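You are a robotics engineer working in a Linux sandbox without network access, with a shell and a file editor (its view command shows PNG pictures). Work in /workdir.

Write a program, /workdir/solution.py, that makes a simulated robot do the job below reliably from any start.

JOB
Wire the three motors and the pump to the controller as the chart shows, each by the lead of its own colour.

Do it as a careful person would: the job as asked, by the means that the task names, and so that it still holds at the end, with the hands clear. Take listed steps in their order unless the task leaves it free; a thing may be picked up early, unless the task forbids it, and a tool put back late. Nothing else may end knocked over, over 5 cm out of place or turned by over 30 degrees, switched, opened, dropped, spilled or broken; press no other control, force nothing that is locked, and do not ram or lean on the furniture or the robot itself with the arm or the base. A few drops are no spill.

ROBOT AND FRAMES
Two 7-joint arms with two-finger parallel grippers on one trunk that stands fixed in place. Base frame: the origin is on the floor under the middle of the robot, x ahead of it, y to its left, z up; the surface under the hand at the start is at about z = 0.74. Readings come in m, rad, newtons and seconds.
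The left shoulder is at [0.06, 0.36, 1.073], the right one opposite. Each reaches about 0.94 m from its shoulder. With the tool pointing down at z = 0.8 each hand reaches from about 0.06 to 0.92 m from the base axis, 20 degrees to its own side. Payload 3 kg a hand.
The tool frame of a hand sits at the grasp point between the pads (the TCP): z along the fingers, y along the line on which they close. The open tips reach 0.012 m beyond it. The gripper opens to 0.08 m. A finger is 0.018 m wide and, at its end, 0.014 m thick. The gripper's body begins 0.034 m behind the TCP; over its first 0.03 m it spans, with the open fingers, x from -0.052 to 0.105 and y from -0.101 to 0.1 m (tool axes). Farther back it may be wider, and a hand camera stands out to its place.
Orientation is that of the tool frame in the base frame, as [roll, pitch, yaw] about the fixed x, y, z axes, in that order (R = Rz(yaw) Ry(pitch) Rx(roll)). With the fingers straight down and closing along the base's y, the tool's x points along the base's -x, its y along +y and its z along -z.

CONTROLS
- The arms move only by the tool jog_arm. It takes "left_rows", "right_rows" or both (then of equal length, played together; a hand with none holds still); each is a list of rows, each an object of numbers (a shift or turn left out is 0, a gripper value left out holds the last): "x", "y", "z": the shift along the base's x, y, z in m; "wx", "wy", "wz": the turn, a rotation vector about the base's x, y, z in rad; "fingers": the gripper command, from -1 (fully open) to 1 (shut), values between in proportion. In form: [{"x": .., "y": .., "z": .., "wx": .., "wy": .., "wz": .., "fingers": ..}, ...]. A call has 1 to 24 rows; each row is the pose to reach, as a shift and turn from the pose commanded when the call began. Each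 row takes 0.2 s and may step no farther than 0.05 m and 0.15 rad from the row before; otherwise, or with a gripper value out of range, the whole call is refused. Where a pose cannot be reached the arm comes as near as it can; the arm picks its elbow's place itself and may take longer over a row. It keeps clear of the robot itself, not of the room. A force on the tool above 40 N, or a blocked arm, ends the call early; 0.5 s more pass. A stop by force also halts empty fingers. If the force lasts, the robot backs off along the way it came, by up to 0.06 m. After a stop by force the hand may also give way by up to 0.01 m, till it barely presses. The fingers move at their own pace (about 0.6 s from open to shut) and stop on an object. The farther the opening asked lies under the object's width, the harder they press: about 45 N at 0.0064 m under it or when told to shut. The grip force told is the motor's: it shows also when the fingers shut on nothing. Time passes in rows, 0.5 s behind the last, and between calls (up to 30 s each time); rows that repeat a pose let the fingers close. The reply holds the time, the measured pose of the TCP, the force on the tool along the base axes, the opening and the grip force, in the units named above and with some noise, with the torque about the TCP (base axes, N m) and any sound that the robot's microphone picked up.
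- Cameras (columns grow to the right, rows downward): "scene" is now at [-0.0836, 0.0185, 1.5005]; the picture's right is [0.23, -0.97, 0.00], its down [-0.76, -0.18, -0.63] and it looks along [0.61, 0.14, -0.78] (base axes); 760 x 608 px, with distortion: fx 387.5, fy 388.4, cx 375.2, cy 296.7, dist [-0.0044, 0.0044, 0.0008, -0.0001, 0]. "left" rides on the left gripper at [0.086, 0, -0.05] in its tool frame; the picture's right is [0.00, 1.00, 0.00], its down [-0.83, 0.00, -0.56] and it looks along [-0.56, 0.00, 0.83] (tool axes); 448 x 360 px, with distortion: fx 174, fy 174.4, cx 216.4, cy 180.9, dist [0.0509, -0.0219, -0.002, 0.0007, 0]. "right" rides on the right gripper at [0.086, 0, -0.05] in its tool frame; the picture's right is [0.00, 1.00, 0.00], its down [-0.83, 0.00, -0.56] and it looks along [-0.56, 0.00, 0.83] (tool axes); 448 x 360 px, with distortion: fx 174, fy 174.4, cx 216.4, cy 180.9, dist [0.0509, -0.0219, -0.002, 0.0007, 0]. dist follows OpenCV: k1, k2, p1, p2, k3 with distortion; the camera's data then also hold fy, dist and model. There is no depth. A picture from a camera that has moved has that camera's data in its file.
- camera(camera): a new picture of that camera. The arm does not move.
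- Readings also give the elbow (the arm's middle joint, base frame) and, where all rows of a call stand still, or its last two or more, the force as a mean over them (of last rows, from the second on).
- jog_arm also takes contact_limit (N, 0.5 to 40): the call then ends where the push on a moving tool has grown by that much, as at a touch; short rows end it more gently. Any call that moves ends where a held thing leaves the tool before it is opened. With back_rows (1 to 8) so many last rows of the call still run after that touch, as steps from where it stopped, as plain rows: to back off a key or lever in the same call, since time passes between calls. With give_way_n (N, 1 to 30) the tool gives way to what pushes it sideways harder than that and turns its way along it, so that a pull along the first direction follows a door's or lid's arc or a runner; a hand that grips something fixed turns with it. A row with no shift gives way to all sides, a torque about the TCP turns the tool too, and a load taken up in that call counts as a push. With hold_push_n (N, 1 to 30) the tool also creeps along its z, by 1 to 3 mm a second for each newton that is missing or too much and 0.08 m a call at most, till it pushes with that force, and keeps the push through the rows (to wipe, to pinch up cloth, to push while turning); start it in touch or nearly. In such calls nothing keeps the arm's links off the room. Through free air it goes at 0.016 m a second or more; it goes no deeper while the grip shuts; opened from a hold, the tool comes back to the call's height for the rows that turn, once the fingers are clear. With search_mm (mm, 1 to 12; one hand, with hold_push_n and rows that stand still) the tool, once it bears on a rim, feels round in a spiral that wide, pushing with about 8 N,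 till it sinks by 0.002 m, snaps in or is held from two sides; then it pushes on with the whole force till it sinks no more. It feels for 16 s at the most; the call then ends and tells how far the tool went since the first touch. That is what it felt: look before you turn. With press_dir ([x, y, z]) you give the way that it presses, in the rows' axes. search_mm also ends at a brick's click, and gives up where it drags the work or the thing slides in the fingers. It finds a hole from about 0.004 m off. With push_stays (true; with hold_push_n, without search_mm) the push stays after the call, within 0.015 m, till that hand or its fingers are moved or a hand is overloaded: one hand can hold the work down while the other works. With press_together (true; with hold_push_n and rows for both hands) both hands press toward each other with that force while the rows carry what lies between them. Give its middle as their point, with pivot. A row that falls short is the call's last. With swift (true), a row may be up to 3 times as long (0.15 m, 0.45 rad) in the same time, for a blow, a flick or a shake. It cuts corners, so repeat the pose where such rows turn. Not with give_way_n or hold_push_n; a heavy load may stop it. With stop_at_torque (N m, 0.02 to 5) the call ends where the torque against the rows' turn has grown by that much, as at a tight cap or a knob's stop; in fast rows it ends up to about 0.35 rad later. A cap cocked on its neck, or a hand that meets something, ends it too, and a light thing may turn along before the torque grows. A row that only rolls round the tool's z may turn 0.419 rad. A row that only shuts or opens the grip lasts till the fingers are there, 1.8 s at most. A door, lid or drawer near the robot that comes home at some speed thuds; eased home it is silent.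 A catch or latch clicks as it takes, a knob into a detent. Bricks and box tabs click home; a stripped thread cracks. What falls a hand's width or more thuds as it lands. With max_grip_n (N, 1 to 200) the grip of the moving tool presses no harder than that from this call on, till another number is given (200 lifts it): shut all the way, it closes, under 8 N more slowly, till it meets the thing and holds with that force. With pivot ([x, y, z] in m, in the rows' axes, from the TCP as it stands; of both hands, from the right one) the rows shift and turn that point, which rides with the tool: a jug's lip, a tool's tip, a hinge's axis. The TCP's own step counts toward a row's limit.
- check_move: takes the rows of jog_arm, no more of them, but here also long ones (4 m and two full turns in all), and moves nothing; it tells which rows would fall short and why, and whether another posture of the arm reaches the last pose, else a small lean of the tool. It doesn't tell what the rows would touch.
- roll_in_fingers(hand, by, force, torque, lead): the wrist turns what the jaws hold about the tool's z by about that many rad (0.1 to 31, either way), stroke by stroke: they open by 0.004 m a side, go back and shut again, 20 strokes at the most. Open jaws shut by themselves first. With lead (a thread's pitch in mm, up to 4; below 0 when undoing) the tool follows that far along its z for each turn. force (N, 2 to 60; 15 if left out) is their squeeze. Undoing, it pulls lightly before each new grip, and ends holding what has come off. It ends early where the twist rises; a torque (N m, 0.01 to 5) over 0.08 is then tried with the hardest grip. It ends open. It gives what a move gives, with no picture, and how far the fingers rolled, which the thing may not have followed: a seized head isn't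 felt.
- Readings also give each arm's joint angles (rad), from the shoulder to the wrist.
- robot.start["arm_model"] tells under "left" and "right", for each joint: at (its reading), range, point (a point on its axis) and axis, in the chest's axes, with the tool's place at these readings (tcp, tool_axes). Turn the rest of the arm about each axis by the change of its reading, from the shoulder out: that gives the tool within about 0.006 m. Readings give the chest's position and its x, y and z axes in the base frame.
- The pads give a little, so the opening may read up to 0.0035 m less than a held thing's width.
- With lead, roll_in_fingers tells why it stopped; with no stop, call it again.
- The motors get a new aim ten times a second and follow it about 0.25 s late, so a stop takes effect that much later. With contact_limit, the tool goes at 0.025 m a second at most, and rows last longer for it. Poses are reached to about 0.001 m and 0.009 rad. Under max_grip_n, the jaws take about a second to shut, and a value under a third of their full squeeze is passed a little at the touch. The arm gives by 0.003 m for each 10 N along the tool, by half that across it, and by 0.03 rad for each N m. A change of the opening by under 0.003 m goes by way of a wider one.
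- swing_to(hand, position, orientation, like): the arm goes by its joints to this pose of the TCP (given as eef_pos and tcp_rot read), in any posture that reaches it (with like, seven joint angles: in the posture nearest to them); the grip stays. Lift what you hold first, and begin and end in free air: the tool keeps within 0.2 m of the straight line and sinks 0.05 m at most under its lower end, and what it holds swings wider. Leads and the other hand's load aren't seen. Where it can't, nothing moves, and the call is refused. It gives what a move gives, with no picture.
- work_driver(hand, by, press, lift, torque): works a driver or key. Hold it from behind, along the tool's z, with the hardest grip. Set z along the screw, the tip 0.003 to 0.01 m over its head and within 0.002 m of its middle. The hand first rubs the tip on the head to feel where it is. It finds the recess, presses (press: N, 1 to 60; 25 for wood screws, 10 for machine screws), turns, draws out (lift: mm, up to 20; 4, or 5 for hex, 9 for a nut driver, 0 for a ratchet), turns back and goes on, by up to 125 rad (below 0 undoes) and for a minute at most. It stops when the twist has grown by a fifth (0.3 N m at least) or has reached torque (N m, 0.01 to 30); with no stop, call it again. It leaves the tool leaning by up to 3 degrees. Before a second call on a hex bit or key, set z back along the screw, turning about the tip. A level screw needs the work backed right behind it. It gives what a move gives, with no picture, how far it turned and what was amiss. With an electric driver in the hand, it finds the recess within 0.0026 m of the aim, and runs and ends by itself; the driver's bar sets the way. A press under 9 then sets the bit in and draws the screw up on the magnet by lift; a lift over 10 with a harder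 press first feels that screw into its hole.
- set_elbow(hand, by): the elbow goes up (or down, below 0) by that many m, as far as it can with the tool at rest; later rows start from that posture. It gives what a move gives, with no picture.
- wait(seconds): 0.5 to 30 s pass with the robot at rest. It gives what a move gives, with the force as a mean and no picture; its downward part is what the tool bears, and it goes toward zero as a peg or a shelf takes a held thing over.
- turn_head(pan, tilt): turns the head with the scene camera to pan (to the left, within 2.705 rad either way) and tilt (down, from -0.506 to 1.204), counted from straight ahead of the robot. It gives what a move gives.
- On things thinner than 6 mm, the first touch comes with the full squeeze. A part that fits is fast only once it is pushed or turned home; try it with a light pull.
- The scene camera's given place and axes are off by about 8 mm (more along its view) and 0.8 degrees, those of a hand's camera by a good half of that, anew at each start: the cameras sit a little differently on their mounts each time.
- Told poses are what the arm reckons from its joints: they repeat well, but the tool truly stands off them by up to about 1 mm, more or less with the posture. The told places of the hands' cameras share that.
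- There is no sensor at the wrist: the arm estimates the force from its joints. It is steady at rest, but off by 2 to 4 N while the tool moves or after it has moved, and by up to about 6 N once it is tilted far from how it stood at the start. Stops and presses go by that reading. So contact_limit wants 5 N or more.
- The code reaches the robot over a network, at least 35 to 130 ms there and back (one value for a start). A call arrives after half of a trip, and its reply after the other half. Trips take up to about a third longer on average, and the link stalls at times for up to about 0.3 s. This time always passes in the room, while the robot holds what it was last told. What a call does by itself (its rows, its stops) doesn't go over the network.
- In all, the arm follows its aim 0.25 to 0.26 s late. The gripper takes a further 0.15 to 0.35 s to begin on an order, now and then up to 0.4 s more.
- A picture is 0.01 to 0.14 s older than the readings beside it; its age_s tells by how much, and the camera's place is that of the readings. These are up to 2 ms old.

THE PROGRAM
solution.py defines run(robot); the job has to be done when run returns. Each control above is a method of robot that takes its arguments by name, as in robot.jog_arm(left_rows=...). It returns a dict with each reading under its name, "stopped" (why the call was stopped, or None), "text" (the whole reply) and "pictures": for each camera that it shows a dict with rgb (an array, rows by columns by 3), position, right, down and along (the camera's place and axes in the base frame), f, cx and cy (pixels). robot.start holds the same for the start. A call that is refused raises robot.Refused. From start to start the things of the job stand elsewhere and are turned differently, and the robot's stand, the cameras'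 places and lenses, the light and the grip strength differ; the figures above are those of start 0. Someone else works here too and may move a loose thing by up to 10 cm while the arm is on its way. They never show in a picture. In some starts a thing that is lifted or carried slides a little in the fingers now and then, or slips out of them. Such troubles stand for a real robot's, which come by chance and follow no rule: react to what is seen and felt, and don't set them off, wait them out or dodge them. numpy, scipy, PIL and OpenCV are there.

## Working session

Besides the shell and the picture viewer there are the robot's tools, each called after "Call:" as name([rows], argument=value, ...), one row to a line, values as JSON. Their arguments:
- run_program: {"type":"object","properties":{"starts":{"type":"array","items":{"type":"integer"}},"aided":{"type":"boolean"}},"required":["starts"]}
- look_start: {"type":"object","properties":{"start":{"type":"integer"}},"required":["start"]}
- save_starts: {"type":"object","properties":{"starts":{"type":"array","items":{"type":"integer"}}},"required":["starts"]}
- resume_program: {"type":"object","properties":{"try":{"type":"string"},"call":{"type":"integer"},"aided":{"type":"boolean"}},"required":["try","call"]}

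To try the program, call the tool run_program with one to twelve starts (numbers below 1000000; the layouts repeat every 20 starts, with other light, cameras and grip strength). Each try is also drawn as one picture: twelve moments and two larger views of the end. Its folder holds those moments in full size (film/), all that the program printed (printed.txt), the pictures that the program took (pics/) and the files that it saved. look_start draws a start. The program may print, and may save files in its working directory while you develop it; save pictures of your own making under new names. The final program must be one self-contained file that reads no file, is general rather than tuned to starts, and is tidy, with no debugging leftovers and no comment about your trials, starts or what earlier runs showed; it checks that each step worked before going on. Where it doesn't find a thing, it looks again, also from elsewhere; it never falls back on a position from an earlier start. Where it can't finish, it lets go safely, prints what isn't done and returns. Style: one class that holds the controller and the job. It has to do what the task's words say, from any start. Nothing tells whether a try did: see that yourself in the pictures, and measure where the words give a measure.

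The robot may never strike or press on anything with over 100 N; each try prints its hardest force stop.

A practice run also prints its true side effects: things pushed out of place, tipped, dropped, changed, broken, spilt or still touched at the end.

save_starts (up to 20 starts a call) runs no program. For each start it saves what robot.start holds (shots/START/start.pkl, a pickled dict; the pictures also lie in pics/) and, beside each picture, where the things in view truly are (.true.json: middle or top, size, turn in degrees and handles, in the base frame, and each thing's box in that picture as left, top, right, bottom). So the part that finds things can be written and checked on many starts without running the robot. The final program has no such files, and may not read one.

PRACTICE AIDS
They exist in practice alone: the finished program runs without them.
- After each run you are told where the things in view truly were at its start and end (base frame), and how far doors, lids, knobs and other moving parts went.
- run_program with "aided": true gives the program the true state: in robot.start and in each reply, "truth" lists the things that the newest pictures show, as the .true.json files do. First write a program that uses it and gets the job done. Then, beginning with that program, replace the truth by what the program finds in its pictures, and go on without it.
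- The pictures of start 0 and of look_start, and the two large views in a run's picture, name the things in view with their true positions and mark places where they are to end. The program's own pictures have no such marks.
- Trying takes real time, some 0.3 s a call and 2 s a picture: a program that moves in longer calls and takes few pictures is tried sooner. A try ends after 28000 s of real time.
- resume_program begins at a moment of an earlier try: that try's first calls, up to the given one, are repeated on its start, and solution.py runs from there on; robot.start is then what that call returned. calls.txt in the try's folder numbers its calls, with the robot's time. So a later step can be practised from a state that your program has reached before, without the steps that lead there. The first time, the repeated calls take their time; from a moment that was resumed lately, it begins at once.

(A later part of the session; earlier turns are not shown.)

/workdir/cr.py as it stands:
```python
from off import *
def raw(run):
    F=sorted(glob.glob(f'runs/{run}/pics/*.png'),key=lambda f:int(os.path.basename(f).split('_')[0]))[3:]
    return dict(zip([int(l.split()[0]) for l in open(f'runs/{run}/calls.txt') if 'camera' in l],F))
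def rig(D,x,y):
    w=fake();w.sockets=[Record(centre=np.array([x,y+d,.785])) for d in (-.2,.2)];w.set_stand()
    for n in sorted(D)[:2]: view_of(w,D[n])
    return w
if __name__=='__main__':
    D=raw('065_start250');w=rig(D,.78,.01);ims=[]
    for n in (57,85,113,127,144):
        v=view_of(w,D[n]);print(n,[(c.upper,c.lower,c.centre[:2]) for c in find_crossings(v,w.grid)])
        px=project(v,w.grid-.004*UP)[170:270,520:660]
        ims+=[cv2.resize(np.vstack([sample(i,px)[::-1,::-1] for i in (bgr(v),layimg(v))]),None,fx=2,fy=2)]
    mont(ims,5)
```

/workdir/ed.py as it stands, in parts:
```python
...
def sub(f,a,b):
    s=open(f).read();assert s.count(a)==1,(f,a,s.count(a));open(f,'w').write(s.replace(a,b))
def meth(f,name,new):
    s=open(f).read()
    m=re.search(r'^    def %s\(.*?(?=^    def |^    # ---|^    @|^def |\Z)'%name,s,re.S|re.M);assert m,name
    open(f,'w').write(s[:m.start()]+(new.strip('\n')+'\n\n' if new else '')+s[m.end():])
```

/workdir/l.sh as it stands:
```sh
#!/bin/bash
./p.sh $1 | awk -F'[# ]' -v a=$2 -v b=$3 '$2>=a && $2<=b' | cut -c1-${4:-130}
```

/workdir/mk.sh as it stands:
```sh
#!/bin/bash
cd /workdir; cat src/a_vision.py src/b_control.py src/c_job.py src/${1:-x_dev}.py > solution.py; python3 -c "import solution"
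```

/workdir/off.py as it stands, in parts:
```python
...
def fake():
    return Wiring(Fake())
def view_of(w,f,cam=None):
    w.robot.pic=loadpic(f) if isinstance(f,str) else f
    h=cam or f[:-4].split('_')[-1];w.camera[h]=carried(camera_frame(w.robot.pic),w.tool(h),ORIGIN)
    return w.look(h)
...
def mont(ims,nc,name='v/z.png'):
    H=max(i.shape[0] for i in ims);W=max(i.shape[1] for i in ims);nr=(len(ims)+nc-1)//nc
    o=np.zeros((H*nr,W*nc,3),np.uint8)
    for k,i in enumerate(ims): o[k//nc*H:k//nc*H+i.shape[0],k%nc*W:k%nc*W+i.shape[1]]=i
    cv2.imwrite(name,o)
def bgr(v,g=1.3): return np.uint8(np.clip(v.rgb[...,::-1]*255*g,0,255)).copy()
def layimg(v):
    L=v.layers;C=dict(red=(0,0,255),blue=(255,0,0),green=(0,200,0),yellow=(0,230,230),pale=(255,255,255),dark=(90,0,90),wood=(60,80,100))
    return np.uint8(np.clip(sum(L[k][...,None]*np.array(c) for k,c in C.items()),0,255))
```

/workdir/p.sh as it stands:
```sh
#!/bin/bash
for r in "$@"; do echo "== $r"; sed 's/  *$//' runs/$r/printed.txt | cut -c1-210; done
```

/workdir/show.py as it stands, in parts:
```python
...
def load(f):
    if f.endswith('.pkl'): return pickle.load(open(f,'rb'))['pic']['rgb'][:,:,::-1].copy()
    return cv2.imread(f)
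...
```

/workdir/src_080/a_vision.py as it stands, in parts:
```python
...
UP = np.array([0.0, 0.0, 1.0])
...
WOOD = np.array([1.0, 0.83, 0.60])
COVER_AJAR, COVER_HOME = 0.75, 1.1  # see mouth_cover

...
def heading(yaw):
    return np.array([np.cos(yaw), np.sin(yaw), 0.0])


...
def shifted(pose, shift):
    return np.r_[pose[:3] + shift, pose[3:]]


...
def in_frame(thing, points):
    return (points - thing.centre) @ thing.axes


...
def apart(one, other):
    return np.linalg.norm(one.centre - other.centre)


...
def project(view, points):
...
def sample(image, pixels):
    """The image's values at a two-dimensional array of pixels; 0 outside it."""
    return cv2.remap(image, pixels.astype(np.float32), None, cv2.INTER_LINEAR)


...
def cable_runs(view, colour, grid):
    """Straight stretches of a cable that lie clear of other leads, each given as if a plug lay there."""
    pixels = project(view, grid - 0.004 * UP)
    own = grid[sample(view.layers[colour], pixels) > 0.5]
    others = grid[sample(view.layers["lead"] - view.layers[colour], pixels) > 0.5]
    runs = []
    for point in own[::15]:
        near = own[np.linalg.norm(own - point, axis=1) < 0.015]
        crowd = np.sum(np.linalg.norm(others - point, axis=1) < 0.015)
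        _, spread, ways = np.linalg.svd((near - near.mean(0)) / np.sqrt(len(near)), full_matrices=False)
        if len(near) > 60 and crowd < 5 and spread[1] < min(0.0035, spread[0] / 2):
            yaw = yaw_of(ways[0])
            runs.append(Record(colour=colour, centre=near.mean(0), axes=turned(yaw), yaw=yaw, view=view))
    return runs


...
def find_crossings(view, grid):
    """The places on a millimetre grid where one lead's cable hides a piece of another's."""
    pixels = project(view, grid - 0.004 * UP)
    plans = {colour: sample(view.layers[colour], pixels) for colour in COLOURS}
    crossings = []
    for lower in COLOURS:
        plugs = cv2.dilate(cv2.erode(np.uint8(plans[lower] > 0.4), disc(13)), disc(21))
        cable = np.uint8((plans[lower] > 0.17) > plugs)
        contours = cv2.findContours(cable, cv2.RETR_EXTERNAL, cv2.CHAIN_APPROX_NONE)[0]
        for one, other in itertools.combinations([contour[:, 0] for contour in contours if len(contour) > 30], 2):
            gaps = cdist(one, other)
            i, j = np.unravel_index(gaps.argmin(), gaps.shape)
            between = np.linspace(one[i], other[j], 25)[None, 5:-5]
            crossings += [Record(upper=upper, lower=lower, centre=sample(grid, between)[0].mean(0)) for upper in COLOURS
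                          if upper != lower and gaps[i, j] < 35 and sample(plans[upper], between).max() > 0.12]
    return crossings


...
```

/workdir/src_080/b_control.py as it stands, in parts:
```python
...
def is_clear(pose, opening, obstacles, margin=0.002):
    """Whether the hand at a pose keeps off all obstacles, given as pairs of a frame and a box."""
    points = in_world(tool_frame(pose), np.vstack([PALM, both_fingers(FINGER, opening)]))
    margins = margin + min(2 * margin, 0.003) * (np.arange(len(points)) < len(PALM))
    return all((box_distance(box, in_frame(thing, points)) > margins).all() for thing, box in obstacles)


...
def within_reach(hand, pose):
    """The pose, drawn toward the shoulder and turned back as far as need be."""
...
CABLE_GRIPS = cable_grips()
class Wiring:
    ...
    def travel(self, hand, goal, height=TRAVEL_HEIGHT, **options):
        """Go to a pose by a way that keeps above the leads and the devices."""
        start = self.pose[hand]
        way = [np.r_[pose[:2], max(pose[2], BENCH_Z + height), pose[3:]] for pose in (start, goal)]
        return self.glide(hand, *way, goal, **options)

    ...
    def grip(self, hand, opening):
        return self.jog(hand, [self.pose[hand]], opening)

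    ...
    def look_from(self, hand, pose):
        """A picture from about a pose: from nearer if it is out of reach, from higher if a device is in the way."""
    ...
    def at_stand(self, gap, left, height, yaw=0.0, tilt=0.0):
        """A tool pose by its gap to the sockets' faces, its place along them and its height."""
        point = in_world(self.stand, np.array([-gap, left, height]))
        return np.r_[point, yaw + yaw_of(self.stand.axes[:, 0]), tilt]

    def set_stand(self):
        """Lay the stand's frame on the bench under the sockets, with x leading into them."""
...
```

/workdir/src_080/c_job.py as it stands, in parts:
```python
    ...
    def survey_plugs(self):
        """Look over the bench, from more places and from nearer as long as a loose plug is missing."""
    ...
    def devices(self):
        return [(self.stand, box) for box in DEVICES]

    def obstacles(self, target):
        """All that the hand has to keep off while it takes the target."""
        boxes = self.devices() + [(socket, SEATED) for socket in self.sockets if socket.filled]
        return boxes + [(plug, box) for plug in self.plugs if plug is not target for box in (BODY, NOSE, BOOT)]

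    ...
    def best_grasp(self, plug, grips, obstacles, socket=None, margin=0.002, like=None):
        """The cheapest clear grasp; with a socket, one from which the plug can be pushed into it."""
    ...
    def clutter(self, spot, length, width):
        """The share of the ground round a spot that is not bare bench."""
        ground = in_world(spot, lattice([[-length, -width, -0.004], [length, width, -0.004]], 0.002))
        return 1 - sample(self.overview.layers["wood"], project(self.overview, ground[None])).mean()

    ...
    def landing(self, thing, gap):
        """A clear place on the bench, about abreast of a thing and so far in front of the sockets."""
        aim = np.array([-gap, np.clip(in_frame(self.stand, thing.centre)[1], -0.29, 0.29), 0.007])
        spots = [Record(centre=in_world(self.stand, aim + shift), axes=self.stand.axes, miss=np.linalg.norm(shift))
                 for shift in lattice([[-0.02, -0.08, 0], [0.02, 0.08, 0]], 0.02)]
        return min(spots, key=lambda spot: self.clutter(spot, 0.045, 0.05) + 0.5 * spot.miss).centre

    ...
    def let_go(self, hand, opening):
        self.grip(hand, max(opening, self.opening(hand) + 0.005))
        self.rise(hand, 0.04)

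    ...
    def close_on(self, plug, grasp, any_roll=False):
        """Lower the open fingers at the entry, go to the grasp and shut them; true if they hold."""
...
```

View /workdir/v/z.png

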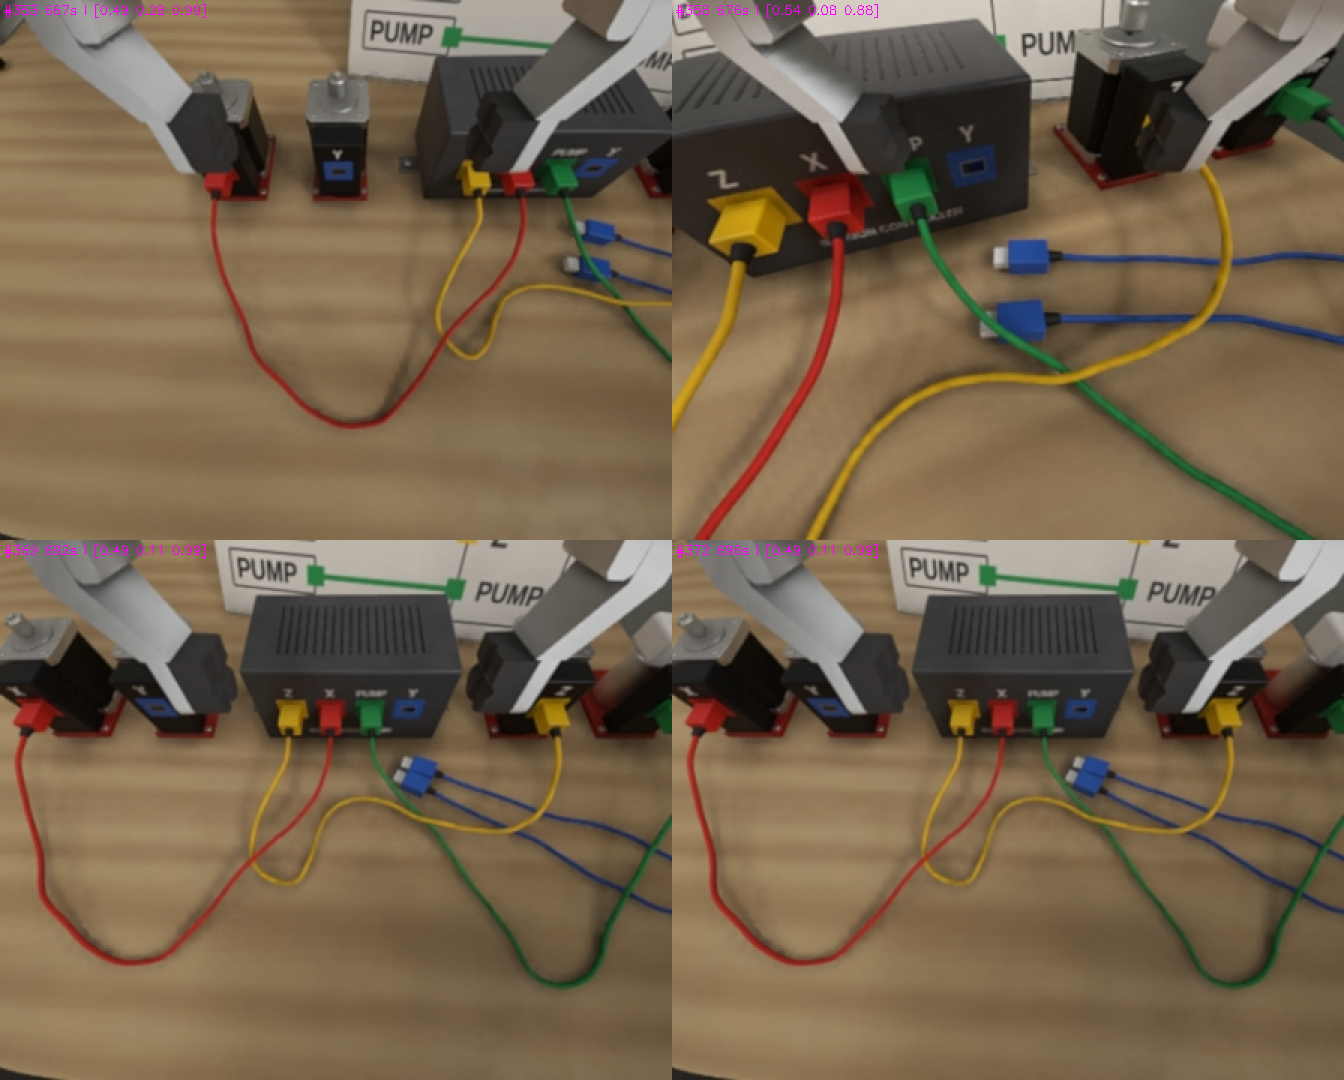

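```bash
cd /workdir && cat t26.py; cat t27.py; cat src/x_dev.py; cat lib.py | head -60; ls runs/080_start495
```

```text
from cr import *
run='075_start439';D=raw(run);d=pickle.load(open(f'runs/{run}/data.pkl','rb'));w=fake();w.mount=d['mount'];w.balance=d['balance'];w.sockets=d['sockets'];w.set_stand();w.active='left'
for k in w.sockets: k.filled=k.pushed=k.colour in('red','yellow')
rel=lambda p:np.round(in_frame(w.stand,p[:3])[:2]*[-1e3,1e3])
v=view_of(w,D[202]);w.look_from=lambda *a:v;w.survey_plugs()
print([(p.colour,rel(p.centre),round(np.degrees(p.yaw))) for p in w.plugs],w.next_lead(),{p:round(w.harm(*p),2) for p in itertools.permutations(('blue','green'))})
s=w.next_step('blue');g=s.grasp;print(rel(s.plug.centre),bool(s.target),g.hand,g.cost,g.grip.turn)
bg=w.best_grasp;R=[]
def f(spot,*a,**k):
    r=bg(spot,*a,**k)
    if r: R.append((rel(spot.centre),round(np.degrees(spot.yaw)),round(spot.cost,3),round(w.clutter(spot,.024,.03),3),round(r.cost,2)))
w.best_grasp=f;t=time.time();w.free_spot(s.plug,s.socket,g);print(time.time()-t,len(R))
for r in R[:25]: print(r)
from cr import *
from ov import load_run
import re
ims=[]
for f in sorted(glob.glob('runs/0[67]*/printed.txt')):
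    run=f.split('/')[1];L=open(f).read().splitlines()
    for i,l in enumerate(L):
        if ' TURN' not in l: continue
        g=[x for x in L[:i] if ' grasp ' in x][-1];lo,hi=int(g.split()[0][1:]),int(l.split()[0][1:])
        col=[c for c in COLOURS if c[0]==g.split()[2]][0];tilt=float(re.search(r'ti([-\d.]+)',g)[1]);fl=.005 if 'fl5' in g else .002;op=float(g.split()[-1])
        w,D,F=load_run(run);out=[]
        for n in [k for k in sorted(F) if lo<k<hi][:2]:
            h=F[n][:-4].split('_')[-1]
            cam=D.get('camera',fake().camera)[h];m=w.mount[h];w.mount[h]=np.zeros(6);tool=carried(ORIGIN,cam,view_of(w,F[n]));w.mount[h]=m;v=view_of(w,F[n])
            pose=np.r_[-.0035-.009*abs(np.sin(tilt)),0,fl+tip_depth(tilt)-.007,0,tilt]
            guess=carried(Record(colour=col,centre=np.zeros(3),axes=np.eye(3)),tool_frame(pose),ORIGIN)
            o=[]
            for pitch in (0,.25):
                start=nudged(carried(guess,ORIGIN,tool),np.array([0,0,0,0,pitch,0]));fr=[0.006, 0.003, 0.006, .2, 0.3, 0.02]
                b=fit_plug(v,fit_plug(v,start,fr,np.pi/2),fr,np.pi/2);p=carried(b,tool,ORIGIN)
                o.append('f%.2f[%.0f %.0f %.0f]'%(b.fit,*in_frame(guess,p.centre)[::2]*1e3,np.degrees(turn_between(guess,p)[1])))
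            out.append(' '.join(o))
            if l.split()[2]=='0.0' or len(ims)<4:
                c=(slice(240,320),slice(170,270));ims+=[cv2.resize(k[c][::-1,::-1],None,fx=1.7,fy=1.7,interpolation=cv2.INTER_CUBIC) for k in (bgr(v,1.5),layimg(v))]
        print(run[9:],tilt,' | '.join(out),'||',l[6:])
mont(ims,8)


import pickle,time
class Dev(Wiring):
    def log(s,*a): print('#%d'%s.n,*a)
    def __init__(s,robot):
        s.n=0;s.truth=None;s.quiet=False;s.marks=[];s.info='';s.q=np.zeros(2)
        class P:
            def __getattr__(_,k):
                f=getattr(robot,k)
                if not callable(f) or k=='Refused': return f
                def g(**kw):
                    try: r=f(**kw)
                    except robot.Refused as e: s.log('   ~ REFUSED',k,str(e)[:200]);raise
                    s.n+=1
                    if r.get('truth'): s.truth=r['truth']
                    hs=[l[:150] if l.startswith('heard') else 'SHORT '+l.split('can: ')[-1][:110] for l in r['text'].splitlines() if l.startswith('heard') or 'short' in l]
                    st=str(r['stopped']).split('): ',1)[-1][:60]
                    if st.startswith('the force on the tool changed'): st='touch'
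                    if k=='swing_to': s.log('   ~ SWING',np.round(s.reply[kw['hand']+'_joint angles'],1),np.round(r[kw['hand']+'_joint angles'],1))
                    if (r['stopped'] or hs) and not (s.quiet and st[:20] in 'touch|None|it sank and bears again' and hs in ([],['heard: snap'])): s.log('   ~',st,hs or '',s.rel(np.array(r[s.active+'_eef_pos']),3) if s.stand and s.active+'_eef_pos' in r else '')
                    return r
                return g
        super().__init__(P())
    def rel(s,p,n=2): return '('+','.join('%.0f'%x for x in (in_frame(s.stand,p[:3])*[-1e3,1e3,1e3])[:n])+')'
    def ps(s,p): return '%s%s%.0f'%(p.colour[0],s.rel(p.centre),np.degrees(p.yaw))+('/%.2f'%p.score if p.score<1.15 else '')
    def true(s,c,p):
        T=[t for t in s.truth or [] if t['name']==c+' plug']
        return min(T,key=lambda t:np.linalg.norm(t['centre']-p)) if T else None
    def survey_stand(s):
        ok=super().survey_stand()
        if ok: s.log('stand',s.stand.centre,np.degrees(yaw_of(s.stand.axes[:,0])).round(2),'L-R',(np.mean([k.places['left']-k.places['right'] for k in s.sockets[2:6]],0)*1e3).round(1))
        return ok
    def survey_plugs(s):
        n=s.n;super().survey_plugs();s.marks.append(n);s.log('S',' '.join(map(s.ps,sorted(s.plugs,key=lambda p:p.colour))),'' if len(s.plugs)==len(s.open_sockets()) else 'MISSING')
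    def inspect_sockets(s):
        super().inspect_sockets();s.log('I',' '.join(k.colour[0]+'%.2f'%k.cover if k.pushed else '.' for k in s.sockets),'latched',s.latched)

    def gauge_plugs(s):
        global fit_seated_plug
        f=fit_seated_plug;o=[]
        def g(*a):
            p=f(*a);o.append('%s%.1f/%.1f'%(p.colour[0],in_frame(s.stand,p.centre)[0]*1e3+12,p.fit));return p
        fit_seated_plug=g
        try: super().gauge_plugs();r=[k for k in s.sockets if k.proud]
        finally: fit_seated_plug=f
        s.log('G',*o,'PROUD '+''.join(k.colour[0] for k in r) if r else '');return r
    def close_on(s,p,g,**kw):
        s.shut=-1;ok=super().close_on(p,g,**kw);k=g.grip
        s.log(' grasp %s %s t%.0f%s ti%.2f%s%s c%.1f%s'%(p.colour[0],g.hand[0].upper(),np.degrees(k.turn),' s%.2f'%k.skew if k.skew else '',k.tilt,' fl%.0f'%(k.floor*1e3) if k.floor>.003 else '',' op%.0f'%(k.opening*1e3) if k.opening!=.034 else '',getattr(g,'cost',0),' e%.0f'%((g.entry-g.pose)[:3]@heading(g.pose[3])*1e3) if g.entry is not g.pose else ''),s.rel(g.pose),'%.1f'%(s.opening(g.hand)*1e3) if ok else 'FAILED %.1f'%s.shut);return ok
    def grip(s,hand,opening,**k):
        r=super().grip(hand,opening,**k)
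        if opening==0: s.shut=s.opening(hand)*1e3
        return r
    def aim(s,plug,*a):
        g=super().aim(plug,*a)
        if not g: s.log(' AIM','no grasp' if plug.confirmed else 'not seen',s.ps(plug))
        return g
    def lay_down(s,grasp,pose,*a):
        s.log(' lay',s.rel(pose));s.quiet=True;super().lay_down(grasp,pose,*a);s.quiet=False
    def lay_out(s,grasp,socket):
        s.log(' layout',s.rel(s.landing(s.mate(socket),.17)),'UNHOOK'*len(s.anchors(socket.colour)));return super().lay_out(grasp,socket)
    def turn_over(s,g,k):
        super().turn_over(g,k);s.log(' TURN','%.1f'%(s.opening(g.hand)*1e3),s.info)

    def begin_again(s,socket):
        s.log(' UNPLUG',socket.colour);return super().begin_again(socket)
    def pull_out(s,c,*a):
        s.log(' PULL',c);r=super().pull_out(c,*a);s.log(' PULL',r,s.rel(s.pose[s.active]));return r
    def may_lift(s,c):
        r=super().may_lift(c)
        if not r: s.log(' NOLIFT',s.lifts_left[c])
        return r
    def desc(s,p): return '[%.1f %.1f %.1f %.0f]'%(*in_frame(s.meant,p.centre)*1e3,np.degrees(turn_between(s.meant,p)[1]))
    def held_plug(s,g,guess):
        hand=g.hand;s.meant=guess;p=super().held_plug(g,guess);m=carried(s.meant,ORIGIN,s.tool(hand));t=s.true(p.colour,m.centre)
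        s.info='f%.2f%s%s'%(p.fit,' SNAG' if p.snagged else '',s.desc(p))+(' T[%.1f %.1f %.1f %d]'%(*in_frame(m,np.array(t['centre']))*1e3,90-t.get('tilt',0)) if t else '');return p
    def true_seat(s,g,socket):
        s.meant=carried(s.home(g.hand,socket),tool_frame(g.seat),ORIGIN);r=super().true_seat(g,socket)
        if r is None: s.log('  UNSOUND',s.info,s.rel(s.pose[g.hand],3))
        return r

    def push_home(s,hand,seat,*a):
        s.quiet=True;ok=super().push_home(hand,seat,*a);s.quiet=False;q=s.reply[hand+'_joint angles'];s.log('  push' if ok else '  push FAILED','[%.1f %.1f %.1f]'%tuple((s.tool(hand).centre-seat[:3])*1e3),s.info,'q %.1f %.1f'%(q[2],q[4]));return ok
    def push_on(s,hand,d):
        s.log('  REGRIP %.1f'%(d*1e3));super().push_on(hand,d)
    def run(s):
        try: super().run()
        finally:
            for k in s.sockets: vars(k).pop('grasp',0)
            pickle.dump(dict(marks=s.marks,mount=s.mount,camera=s.camera,balance=s.balance,stand=s.stand,sockets=s.sockets),open('data.pkl','wb'))
            s.log('end');print(' '*2500)


def run(robot):
    np.set_printoptions(precision=3,suppress=True,linewidth=200)
    Dev(robot).run()
import numpy as np, cv2, pickle
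from scipy.spatial.transform import Rotation as Rot
def K(p): return np.array([[p['f'],0,p['cx']],[0,p.get('fy',p['f']),p['cy']],[0,0,1.]])
def CR(p):
    M=np.array([p['right'],p['down'],p['along']],float).T
    u,_,vt=np.linalg.svd(M); return u@vt
def rays(p,uv):
    uv=np.asarray(uv,float).reshape(-1,1,2)
    n=cv2.undistortPointsIter(uv,K(p),np.array(p['dist'],float),None,None,(3,50,1e-9)).reshape(-1,2)
    d=np.c_[n,np.ones(len(n))]@CR(p).T
    return d/np.linalg.norm(d,axis=1,keepdims=True)
def onz(p,uv,z):
    d=rays(p,uv); o=np.array(p['position']); return o+d*((z-o[2])/d[:,2])[:,None]
def proj(p,X):
    X=(np.asarray(X,float).reshape(-1,3)-np.array(p['position']))@CR(p)
    return cv2.projectPoints(X,np.zeros(3),np.zeros(3),K(p),np.array(p['dist'],float))[0].reshape(-1,2)
def tri(obs):
    A=np.zeros((3,3));b=np.zeros(3)
    for p,uv in obs:
        d=rays(p,uv)[0];M=np.eye(3)-np.outer(d,d);A+=M;b+=M@np.array(p['position'])
    return np.linalg.solve(A,b)
def rect(p,o,a,b,na,nb,res,gain=1.5,tick=.001):
    A,B=np.meshgrid((np.arange(na)-na/2)*res,(np.arange(nb)-nb/2)*res)
    X=np.array(o)+A[...,None]*np.array(a)+B[...,None]*np.array(b)
    uv=proj(p,X).reshape(nb,na,2).astype(np.float32)
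    im=cv2.remap(p['rgb'][:,:,::-1].copy(),uv[...,0],uv[...,1],cv2.INTER_CUBIC)
    im=np.clip(im*gain,0,255).astype(np.uint8)
    for k in range(-80,81):
        x=int(na/2+k*tick/res);y=int(nb/2+k*tick/res);L=(24 if k==0 else 14) if k%5==0 else 6
        cv2.line(im,(x,0),(x,L),(255,0,255));cv2.line(im,(0,y),(L,y),(255,0,255))
    return im
calls.txt
data.pkl
film
film.png
pics
printed.txt
solution.py
```

```bash
cd /workdir && cat > t28.py <<'E'
from cr import *
run='080_start495';D=raw(run);d=pickle.load(open(f'runs/{run}/data.pkl','rb'));w=fake();w.mount=d['mount'];w.balance=d['balance'];w.sockets=d['sockets'];w.set_stand();w.active='left'
rel=lambda p:np.round(in_frame(w.stand,p[:3])[:2]*[-1e3,1e3])
v=view_of(w,D[369]);w.look_from=lambda *a:v;w.survey_plugs()
print([(p.colour,rel(p.centre),round(np.degrees(p.yaw))) for p in w.plugs])
R=cable_runs(v,'blue',w.grid);print(len(R))
for r in R[::3]:
    g=w.best_grasp(r,CABLE_GRIPS,w.obstacles(r))
    print(rel(r.centre),round(np.degrees(r.yaw)),round(w.clutter(r,.015,.025),2),g and (g.hand,round(g.cost,2),g.grip.skew,g.grip.tilt))
print(w.misses)
E
python3 t28.py
```

```text
[('blue', array([ 42., -73.]), 66), ('blue', array([ 57., -65.]), 62)]
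0
[]
```

```bash
cd /workdir && cat >> t28.py <<'E'
pixels=project(v,w.grid-0.004*UP);P=sample(v.layers['blue'],pixels)
print([(t,(P>t).sum()) for t in (.1,.17,.3,.5)])
mont([cv2.resize(k[::-1,::-1],None,fx=1.5,fy=1.5) for k in (bgr(v,1.5),layimg(v))],2)
E
python3 t28.py; grep -n "def mont" -A8 cr.py
```

```text
[('blue', array([ 42., -73.]), 66), ('blue', array([ 57., -65.]), 62)]
0
[]
[(0.1, np.int64(1950)), (0.17, np.int64(1695)), (0.3, np.int64(1422)), (0.5, np.int64(1162))]
```

View /workdir/v/z.png

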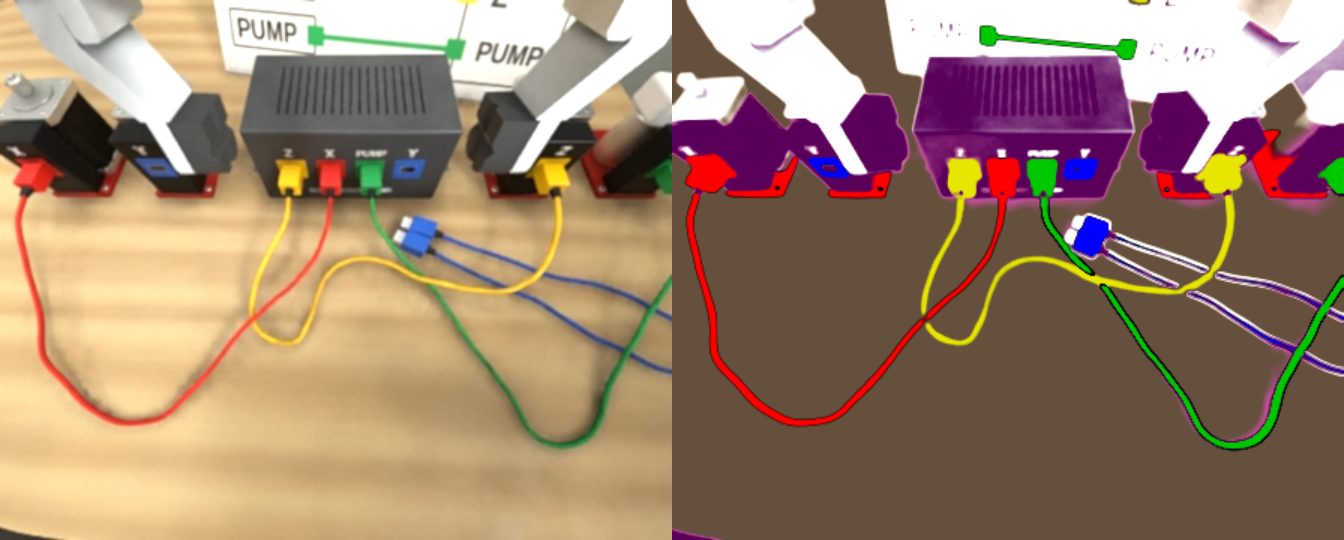

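```bash
cd /workdir && cat ed.py && python3 - <<'E'
from ed import *
sub(A,'''    own = grid[sample(view.layers[colour], pixels) > 0.5]
''','''    own = grid[sample(view.layers[colour], pixels) > FAINT_CABLE]
''')
sub(A,"if len(near) > 60 and crowd < 5 and spread[1] < min(0.0035, spread[0] / 2):","if len(near) > 40 and crowd < 5 and spread[1] < min(0.0035, spread[0] / 2):")
sub(A,"cable = np.uint8((plans[lower] > 0.17) > plugs)","cable = np.uint8((plans[lower] > FAINT_CABLE) > plugs)")
sub(A,'''COVER_AJAR, COVER_HOME''','''FAINT_CABLE = 0.17  # how little of its colour a far cable may show
COVER_AJAR, COVER_HOME''')
meth(C,'pull_out','''    def plan_pull(self, plugs, reach):
        """The best grasp on a lead's cable within so much of one of its loose plugs, or None."""
        pulls = [Record(plug=plug, run=run, cost=3 * apart(run, plug) + self.clutter(run, 0.015, 0.025))
                 for plug in plugs for run in cable_runs(plug.view, plug.colour, self.grid) if apart(run, plug) < reach]
        for pull in sorted(pulls, key=attrgetter("cost")):
            pull.grasp = self.best_grasp(pull.run, CABLE_GRIPS, self.obstacles(pull.run))
            if pull.grasp and pull.grasp.cost < 3:
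                return pull
        return None

    def look_behind(self, plug):
        """A copy of a plug whose picture is a close one of the cable behind it."""
        depth, left, _ = in_frame(self.stand, plug.centre - 0.08 * heading(plug.yaw))
        view = self.look_from(self.active, self.at_stand(max(-depth, 0.03), left, 0.115, tilt=-0.2))
        return Record(**{**vars(plug), "view": view})

    def pull_out(self, colour, reach):
        """Draw a loose plug to open ground by the cable within so much of it; true if that was done."""
        plugs = [plug for plug in self.plugs if plug.colour == colour]
        pull = self.plan_pull(plugs, reach) or self.plan_pull(map(self.look_behind, plugs), reach)
        if not pull or not self.close_on(pull.run, pull.grasp):
            return False
        hand, shift = pull.grasp.hand, self.landing(pull.plug, 0.14) - pull.plug.centre + 0.01 * UP
        self.travel(hand, within_reach(hand, shifted(pull.grasp.pose, shift)), 0.035, contact_limit=5)
        self.let_go(hand, pull.grasp.grip.opening)
        return True
''')
E
./mk.sh x_dev; sed -i '/^pixels=project/,$d' t28.py; python3 t28.py; cat hdr.txt; cat res.py
```

```text
import re
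A,B,C,X='src/a_vision.py','src/b_control.py','src/c_job.py','src/x_dev.py'
def sub(f,a,b):
    s=open(f).read();assert s.count(a)==1,(f,a,s.count(a));open(f,'w').write(s.replace(a,b))
def meth(f,name,new):
    s=open(f).read()
    m=re.search(r'^    def %s\(.*?(?=^    def |^    # ---|^    @|^def |\Z)'%name,s,re.S|re.M);assert m,name
    open(f,'w').write(s[:m.start()]+(new.strip('\n')+'\n\n' if new else '')+s[m.end():])
[('blue', array([ 42., -73.]), 66), ('blue', array([ 57., -65.]), 62)]
22
[ 169. -250.] 70 0.31 ('left', np.float32(0.0), 0, 0)
[ 144. -206.] 56 0.15 ('left', np.float32(0.0), 0, 0)
[ 136. -195.] 51 0.15 ('left', np.float32(0.0), 0, 0)
[ 127. -184.] 50 0.15 ('left', np.float32(0.0), 0, 0)
[ 112. -255.] 59 0.27 ('left', np.float64(3.0), -0.35, 0.25)
[ 106. -244.] 65 0.15 ('left', np.float32(1.98), -0.7, 0.25)
[ 75. -97.] 58 0.37 None
[ 49. -95.] -114 0.43 None
[]
robot.start['right_joint angles']=[0.2, -0.3, 0.1, 2.4, 0.0, 1.0, 0.4];robot.start['left_joint angles']=[0.2, -0.2, 0.1, 2.5, 0.0, 0.9, 0.3]
# res.py RUN filled(e.g. 00000001) active  < code : dev build that restores the measured stand, for resume_program
import sys,pickle,subprocess
run,filled,active=sys.argv[1:4]
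D=open(f'runs/{run}/data.pkl','rb').read()
code=''.join('        '+l for l in sys.stdin)
s=open('src/x_dev.py').read()
s+='PAD=%d'%(2500*('wire()' in code))+f'''

def run(robot):
    np.set_printoptions(precision=3,suppress=True,linewidth=200)
    D=pickle.loads({D!r});robot.start['pictures']=dict.fromkeys(SIDE,dict(right=[1,0,0],down=[0,1,0],along=[0,0,1],position=[0,0,0]));w=Dev(robot);w.settle()
    for h in SIDE: w.camera[h]=D['camera'][h] if 'camera' in D else carried(camera_frame(w.take(w.robot.camera(camera=h))['pictures'][h]),w.tool(h),ORIGIN)
    w.mount,w.balance,w.stand,w.sockets=D['mount'],D['balance'],D['stand'],D['sockets'];w.set_stand();w.active={active!r}
    for k,f in zip(w.sockets,{filled!r}):
        k.filled=k.pushed=f=='1';k.cover=1;k.proud=False;k.laid=None
    w.set_latched({filled.count('1')})
    def tr(c,tag=''):
        for t in w.robot.camera(camera=w.active).get('truth',[]):
            if t['name']==c+' plug' and t['centre'][2]<.78: w.log('T',tag,w.rel(np.array(t['centre']),3),{{k:v for k,v in t.items() if k in ('yaw','tilt','size')}})
    try:
{code}
    finally:
        for k in w.sockets: vars(k).pop('grasp',0)
        pickle.dump(dict(marks=w.marks,mount=w.mount,balance=w.balance,stand=w.stand,sockets=w.sockets),open('data.pkl','wb'))
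        w.log('end');print(' '*PAD)
Dev.set_latched=lambda w,n:setattr(w,'sounds',['snap']*n) if hasattr(w,'sounds') else setattr(w,'latched',n)
'''
open('src/x_res.py','w').write(s);subprocess.run(['./mk.sh','x_res'])
```

```bash
cd /workdir && (cat hdr.txt; echo "w.wire();w.park(w.active)") | python3 res.py 080_start495 11011101 left
```

```text
(no output)
```

Call:
resume_program(try="080_start495", call=369)

```text
start 495: the program ran to its end; ended at 1096 s after 225 calls; force stops 0; side effects: none; picture: runs/081_start495/film.png
truly, at the start (base frame, m): red lead middle [0.5, 0.264, 0.743]; red plug middle [0.472, 0.129, 0.747], turned -173.0 degrees; red plug middle [0.519, 0.118, 0.747], turned 178.0 degrees; blue lead middle [0.566, -0.084, 0.742]; blue plug middle [0.596, 0.057, 0.747], turned -15.0 degrees; blue plug middle [0.635, 0.038, 0.747], turned -18.0 degrees; yellow lead middle [0.466, 0.324, 0.744]; yellow plug middle [0.537, 0.205, 0.749], turned -139.0 degrees; yellow plug middle [0.574, 0.223, 0.747], turned -144.0 degrees; green lead middle [0.501, -0.153, 0.743]; green plug middle [0.491, -0.01, 0.747], turned 1.0 degrees; green plug middle [0.513, -0.013, 0.747], turned 2.0 degrees; wiring chart middle [0.947, 0.058, 0.873], turned -100.0 degrees
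truly, at the end (base frame, m): red lead middle [0.547, 0.272, 0.759]; red plug middle [0.668, 0.128, 0.785], turned -90.0 degrees; red plug middle [0.668, 0.4, 0.785], turned -90.0 degrees; blue lead middle [0.54, 0.176, 0.76]; blue plug middle [0.668, 0.29, 0.785], turned -90.0 degrees; blue plug middle [0.668, 0.056, 0.785], turned -90.0 degrees; yellow lead middle [0.578, 0.087, 0.759]; yellow plug middle [0.667, 0.164, 0.785], turned -91.0 degrees; yellow plug middle [0.667, -0.069, 0.785], turned -93.0 degrees; green lead middle [0.552, -0.046, 0.758]; green plug middle [0.668, 0.093, 0.785], turned -92.0 degrees; green plug middle [0.668, -0.18, 0.785], turned -91.0 degrees
```

```bash
cd /workdir && ./l.sh 081_start495 0 490 170 | cut -c1-170; ./l.sh 080_start475 195 300 170 | cut -c1-170;  ./l.sh 080_start488 250 340 170 | cut -c1-170
```

```text
== 081_start495
#6 S b(42,-73)66 b(57,-65)60
#6  PULL blue
#9  grasp b L t0 ti0.00 op24 c0.0 (122,-179) 3.4
#10    ~ touch  (214,-142,35)
#12  PULL True (214,-142)
#23 S b(43,-75)46 b(101,-77)24/1.06
#35  grasp b L t0 s0.30 ti0.05 fl5 op24 c7.1 e-40 (104,-78) FAILED 0.0
#51 S b(43,-74)50 b(82,-46)36/1.10
#63  grasp b L t0 s-0.30 ti0.18 fl5 c7.3 e-50 (85,-49) FAILED 0.0
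#66 S b(41,-51)46 b(40,-76)42
#66  PULL blue
#70  grasp b L t0 ti0.00 op24 c0.1 (110,-154) 2.4
#71    ~ the held thing left the tool; the commanded pose is now the   (120,-150,36)
#75  PULL True (120,-150)
#78 S b(42,-51)46 b(40,-78)42
#78  PULL blue
#81  grasp b L t0 ti0.00 op24 c0.1 (134,-143) 2.5
#82    ~ touch  (211,-112,36)
#85  PULL True (211,-112)
#97 S b(40,-76)38 b(84,-67)24/1.09
#108  grasp b L t0 s-0.17 ti0.05 fl5 op28 c6.9 e-50 (87,-66) FAILED 3.1
#124 I g1.38 y1.13 . g1.49 r1.18 y1.18 . r1.23 latched 6
#129 S b(26,-98)20 b(54,-65)10
#138  grasp b L t0 s-0.30 ti0.30 fl5 c4.8 (58,-65) 17.4
#142  layout (170,-33)
#156   push [0.6 1.3 1.1] f0.75[3.8 0.0 -0.3 -6] q 0.0 -0.1
#163 S b(144,-20)-42
#173  grasp b L t0 ti0.18 c0.0 (148,-17) 17.4
#182   push [2.5 0.0 0.5] f0.72[-1.1 0.1 0.5 -0] q -0.0 -0.1
#204 I g1.39 y1.13 b1.51 g1.46 r1.23 y1.16 b1.46 r1.25 latched 8
#222 G b-0.4/0.4 r0.8/0.6 b-0.8/0.5 g-1.3/0.5 r-0.6/0.5 y-0.9/0.5 g-0.4/0.6 y-1.2/0.6
#225    ~ SWING [ 0.3 -0.8 -1.   2.7 -0.7  1.1 -0.1] [-0.  -0.6 -0.6  2.7 -0.4  1.  -0.3]
#225 end
#203 S b(45,-72)66 b(83,-54)70 r(186,15)-126 r(171,8)-104/1.05
#207  AIM not seen r(171,8)-104/1.05
#218 S b(45,-72)66 b(83,-54)74 r(186,15)-126 r(171,8)-106/1.05
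#218  PULL red
#220    ~ touch  (165,44,17)
#224  grasp r L t0 ti0.00 op24 c0.0 (165,44) FAILED -1.0
#224  PULL False (165,44)
#229  AIM not seen r(171,8)-106/1.05
#242 S b(45,-72)66 b(83,-54)72 r(186,15)-126 r(165,3)-112/1.14
#242  PULL red
#245  grasp r L t0 ti0.25 op24 c0.5 (141,56) 2.8
#246    ~ the force on the tool passed its limit at 40 N (the readings  (92,55,36)
#248  PULL True (92,55)
#253 S b(45,-72)66 b(84,-53)72 r(183,14)-128 r(117,3)-116
#258  AIM no grasp r(118,4)-122
#266  grasp r L t90 ti0.55 fl10 op38 c3.4 (116,3) 22.8
#269  lay (162,-50)
#278 S b(45,-72)66 b(84,-53)74 r(164,-51)-124 r(188,9)-118
#285  grasp r L t0 ti0.18 c0.0 (163,-47) 17.2
#287  layout (190,98)
#300   push [0.2 0.6 0.2] f0.66[-3.0 0.1 0.7 -0] q 0.6 -0.9
#257  grasp b L t-90 s0.18 ti0.00 fl11 op38 c6.5 e-50 (73,-40) FAILED 3.1
#265 S b(42,-42)64 b(30,-55)62
#265  PULL blue
#270  grasp b L t0 s-0.35 ti0.00 op29 c1.1 (154,-259) 3.2
#275  PULL True (284,-239)
#278 S b(90,-96)32 b(71,-125)38
#278  PULL blue
#280    ~ touch  (125,-120,19)
#282  grasp b L t0 s0.70 ti-0.25 op34 c2.0 (126,-120) FAILED -1.0
#282  PULL False (125,-120)
#287  AIM no grasp b(72,-123)42
#293 S b(90,-96)30 b(72,-125)34
#293  PULL blue
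#297  grasp b L t0 ti0.00 op24 c0.0 (136,-177) 2.9
#298    ~ touch  (221,-100,37)
#302  PULL True (221,-100)
#310 S b(128,-90)6 b(126,-67)16
#313  AIM not seen b(126,-67)16
#319 S b(128,-90)4 b(127,-68)14
#319  PULL blue
#322  grasp b L t0 ti0.00 op24 c0.0 (237,-185) 3.1
#325  PULL True (249,-105)
#338 I g1.23 y1.20 . g1.39 r1.19 y1.19 . r1.29 latched 6
```

```bash
cd /workdir && python3 - <<'E'
from ed import *
sub(C,'''        hand, shift = pull.grasp.hand, self.landing(pull.plug, 0.14) - pull.plug.centre + 0.01 * UP
        self.travel(hand, within_reach(hand, shifted(pull.grasp.pose, shift)), 0.035, contact_limit=5)
        self.let_go(hand, pull.grasp.grip.opening)
''','''        hand, opening = pull.grasp.hand, pull.grasp.grip.opening
        goal = shifted(pull.grasp.pose, self.landing(pull.plug, 0.14) - pull.plug.centre + 0.01 * UP)
        while not is_clear(goal, opening, self.obstacles(pull.plug), 0.01):
            goal = shifted(goal, -0.01 * self.inward)
        self.travel(hand, within_reach(hand, goal), 0.035, contact_limit=5)
        self.let_go(hand, opening)
''')
E
cat > t29.py <<'E'
from cr import *
run='080_start475';d=pickle.load(open(f'runs/{run}/data.pkl','rb'));w=fake();w.sockets=d['sockets'];w.set_stand()
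for yaw in (-1.9,-2.1,-2.3):
  print([is_clear(w.at_stand(g,.055,.036,yaw,.25),.024,w.devices(),0) for g in (.141,.12,.11,.1,.092)])
E
./mk.sh x_dev; python3 t29.py; grep -l "limit at" runs/0[678]*/printed.txt | while read f; do echo $f; grep -B2 -A1 "limit at" $f | cut -c1-140; done
```

```text
[True, True, True, False, False]
[True, True, True, False, False]
[True, True, True, True, False]
runs/071_start291/printed.txt
#201  grasp b L t0 ti0.05 fl5 c5.3 e-50 (125,-113) FAILED 5.2
#209 S b(115,-87)74 b(84,-127)60 y(106,105)-64 y(66,124)-64 
#224    ~ the force on the tool passed its limit at 40 N (the readings  (114,-87,26)
#224  grasp b L t-90 ti-0.55 fl10 op38 c2.7 (115,-87) 22.9
runs/071_start315/printed.txt
#405  PULL blue
#405  PULL False (110,0)
#411    ~ the force on the tool passed its limit at 40 N (the readings  (75,-47,26)
#413  grasp b L t-90 s0.18 ti0.00 fl11 op38 c9.0 (75,-47) FAILED 10.8
runs/077_start448/printed.txt
#317  lay (218,12)
#327 S b(218,10)-72 
#335    ~ the force on the tool passed its limit at 40 N (the readings  (218,14,16)
#335  grasp b L t0 ti0.18 c0.0 (218,14) 17.5
runs/080_start475/printed.txt
#242  PULL red
#245  grasp r L t0 ti0.25 op24 c0.5 (141,56) 2.8
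#246    ~ the force on the tool passed its limit at 40 N (the readings  (92,55,36)
#248  PULL True (92,55)
```

```bash
cd /workdir && ./mk.sh z_run && cp -r src src_082 && awk 'length>120' solution.py | wc -l; python3 -m pyflakes solution.py 2>&1 | head; python3 -c "import solution"; tail -8 solution.py
```

```text
0
python3.13: No module named pyflakes
                print(f"Not done: a {socket.colour} socket has no plug in it.")
        else:
            print("Not done: the sockets could not be found.")
        self.park(self.active)


def run(robot):
    Wiring(robot).run()
```

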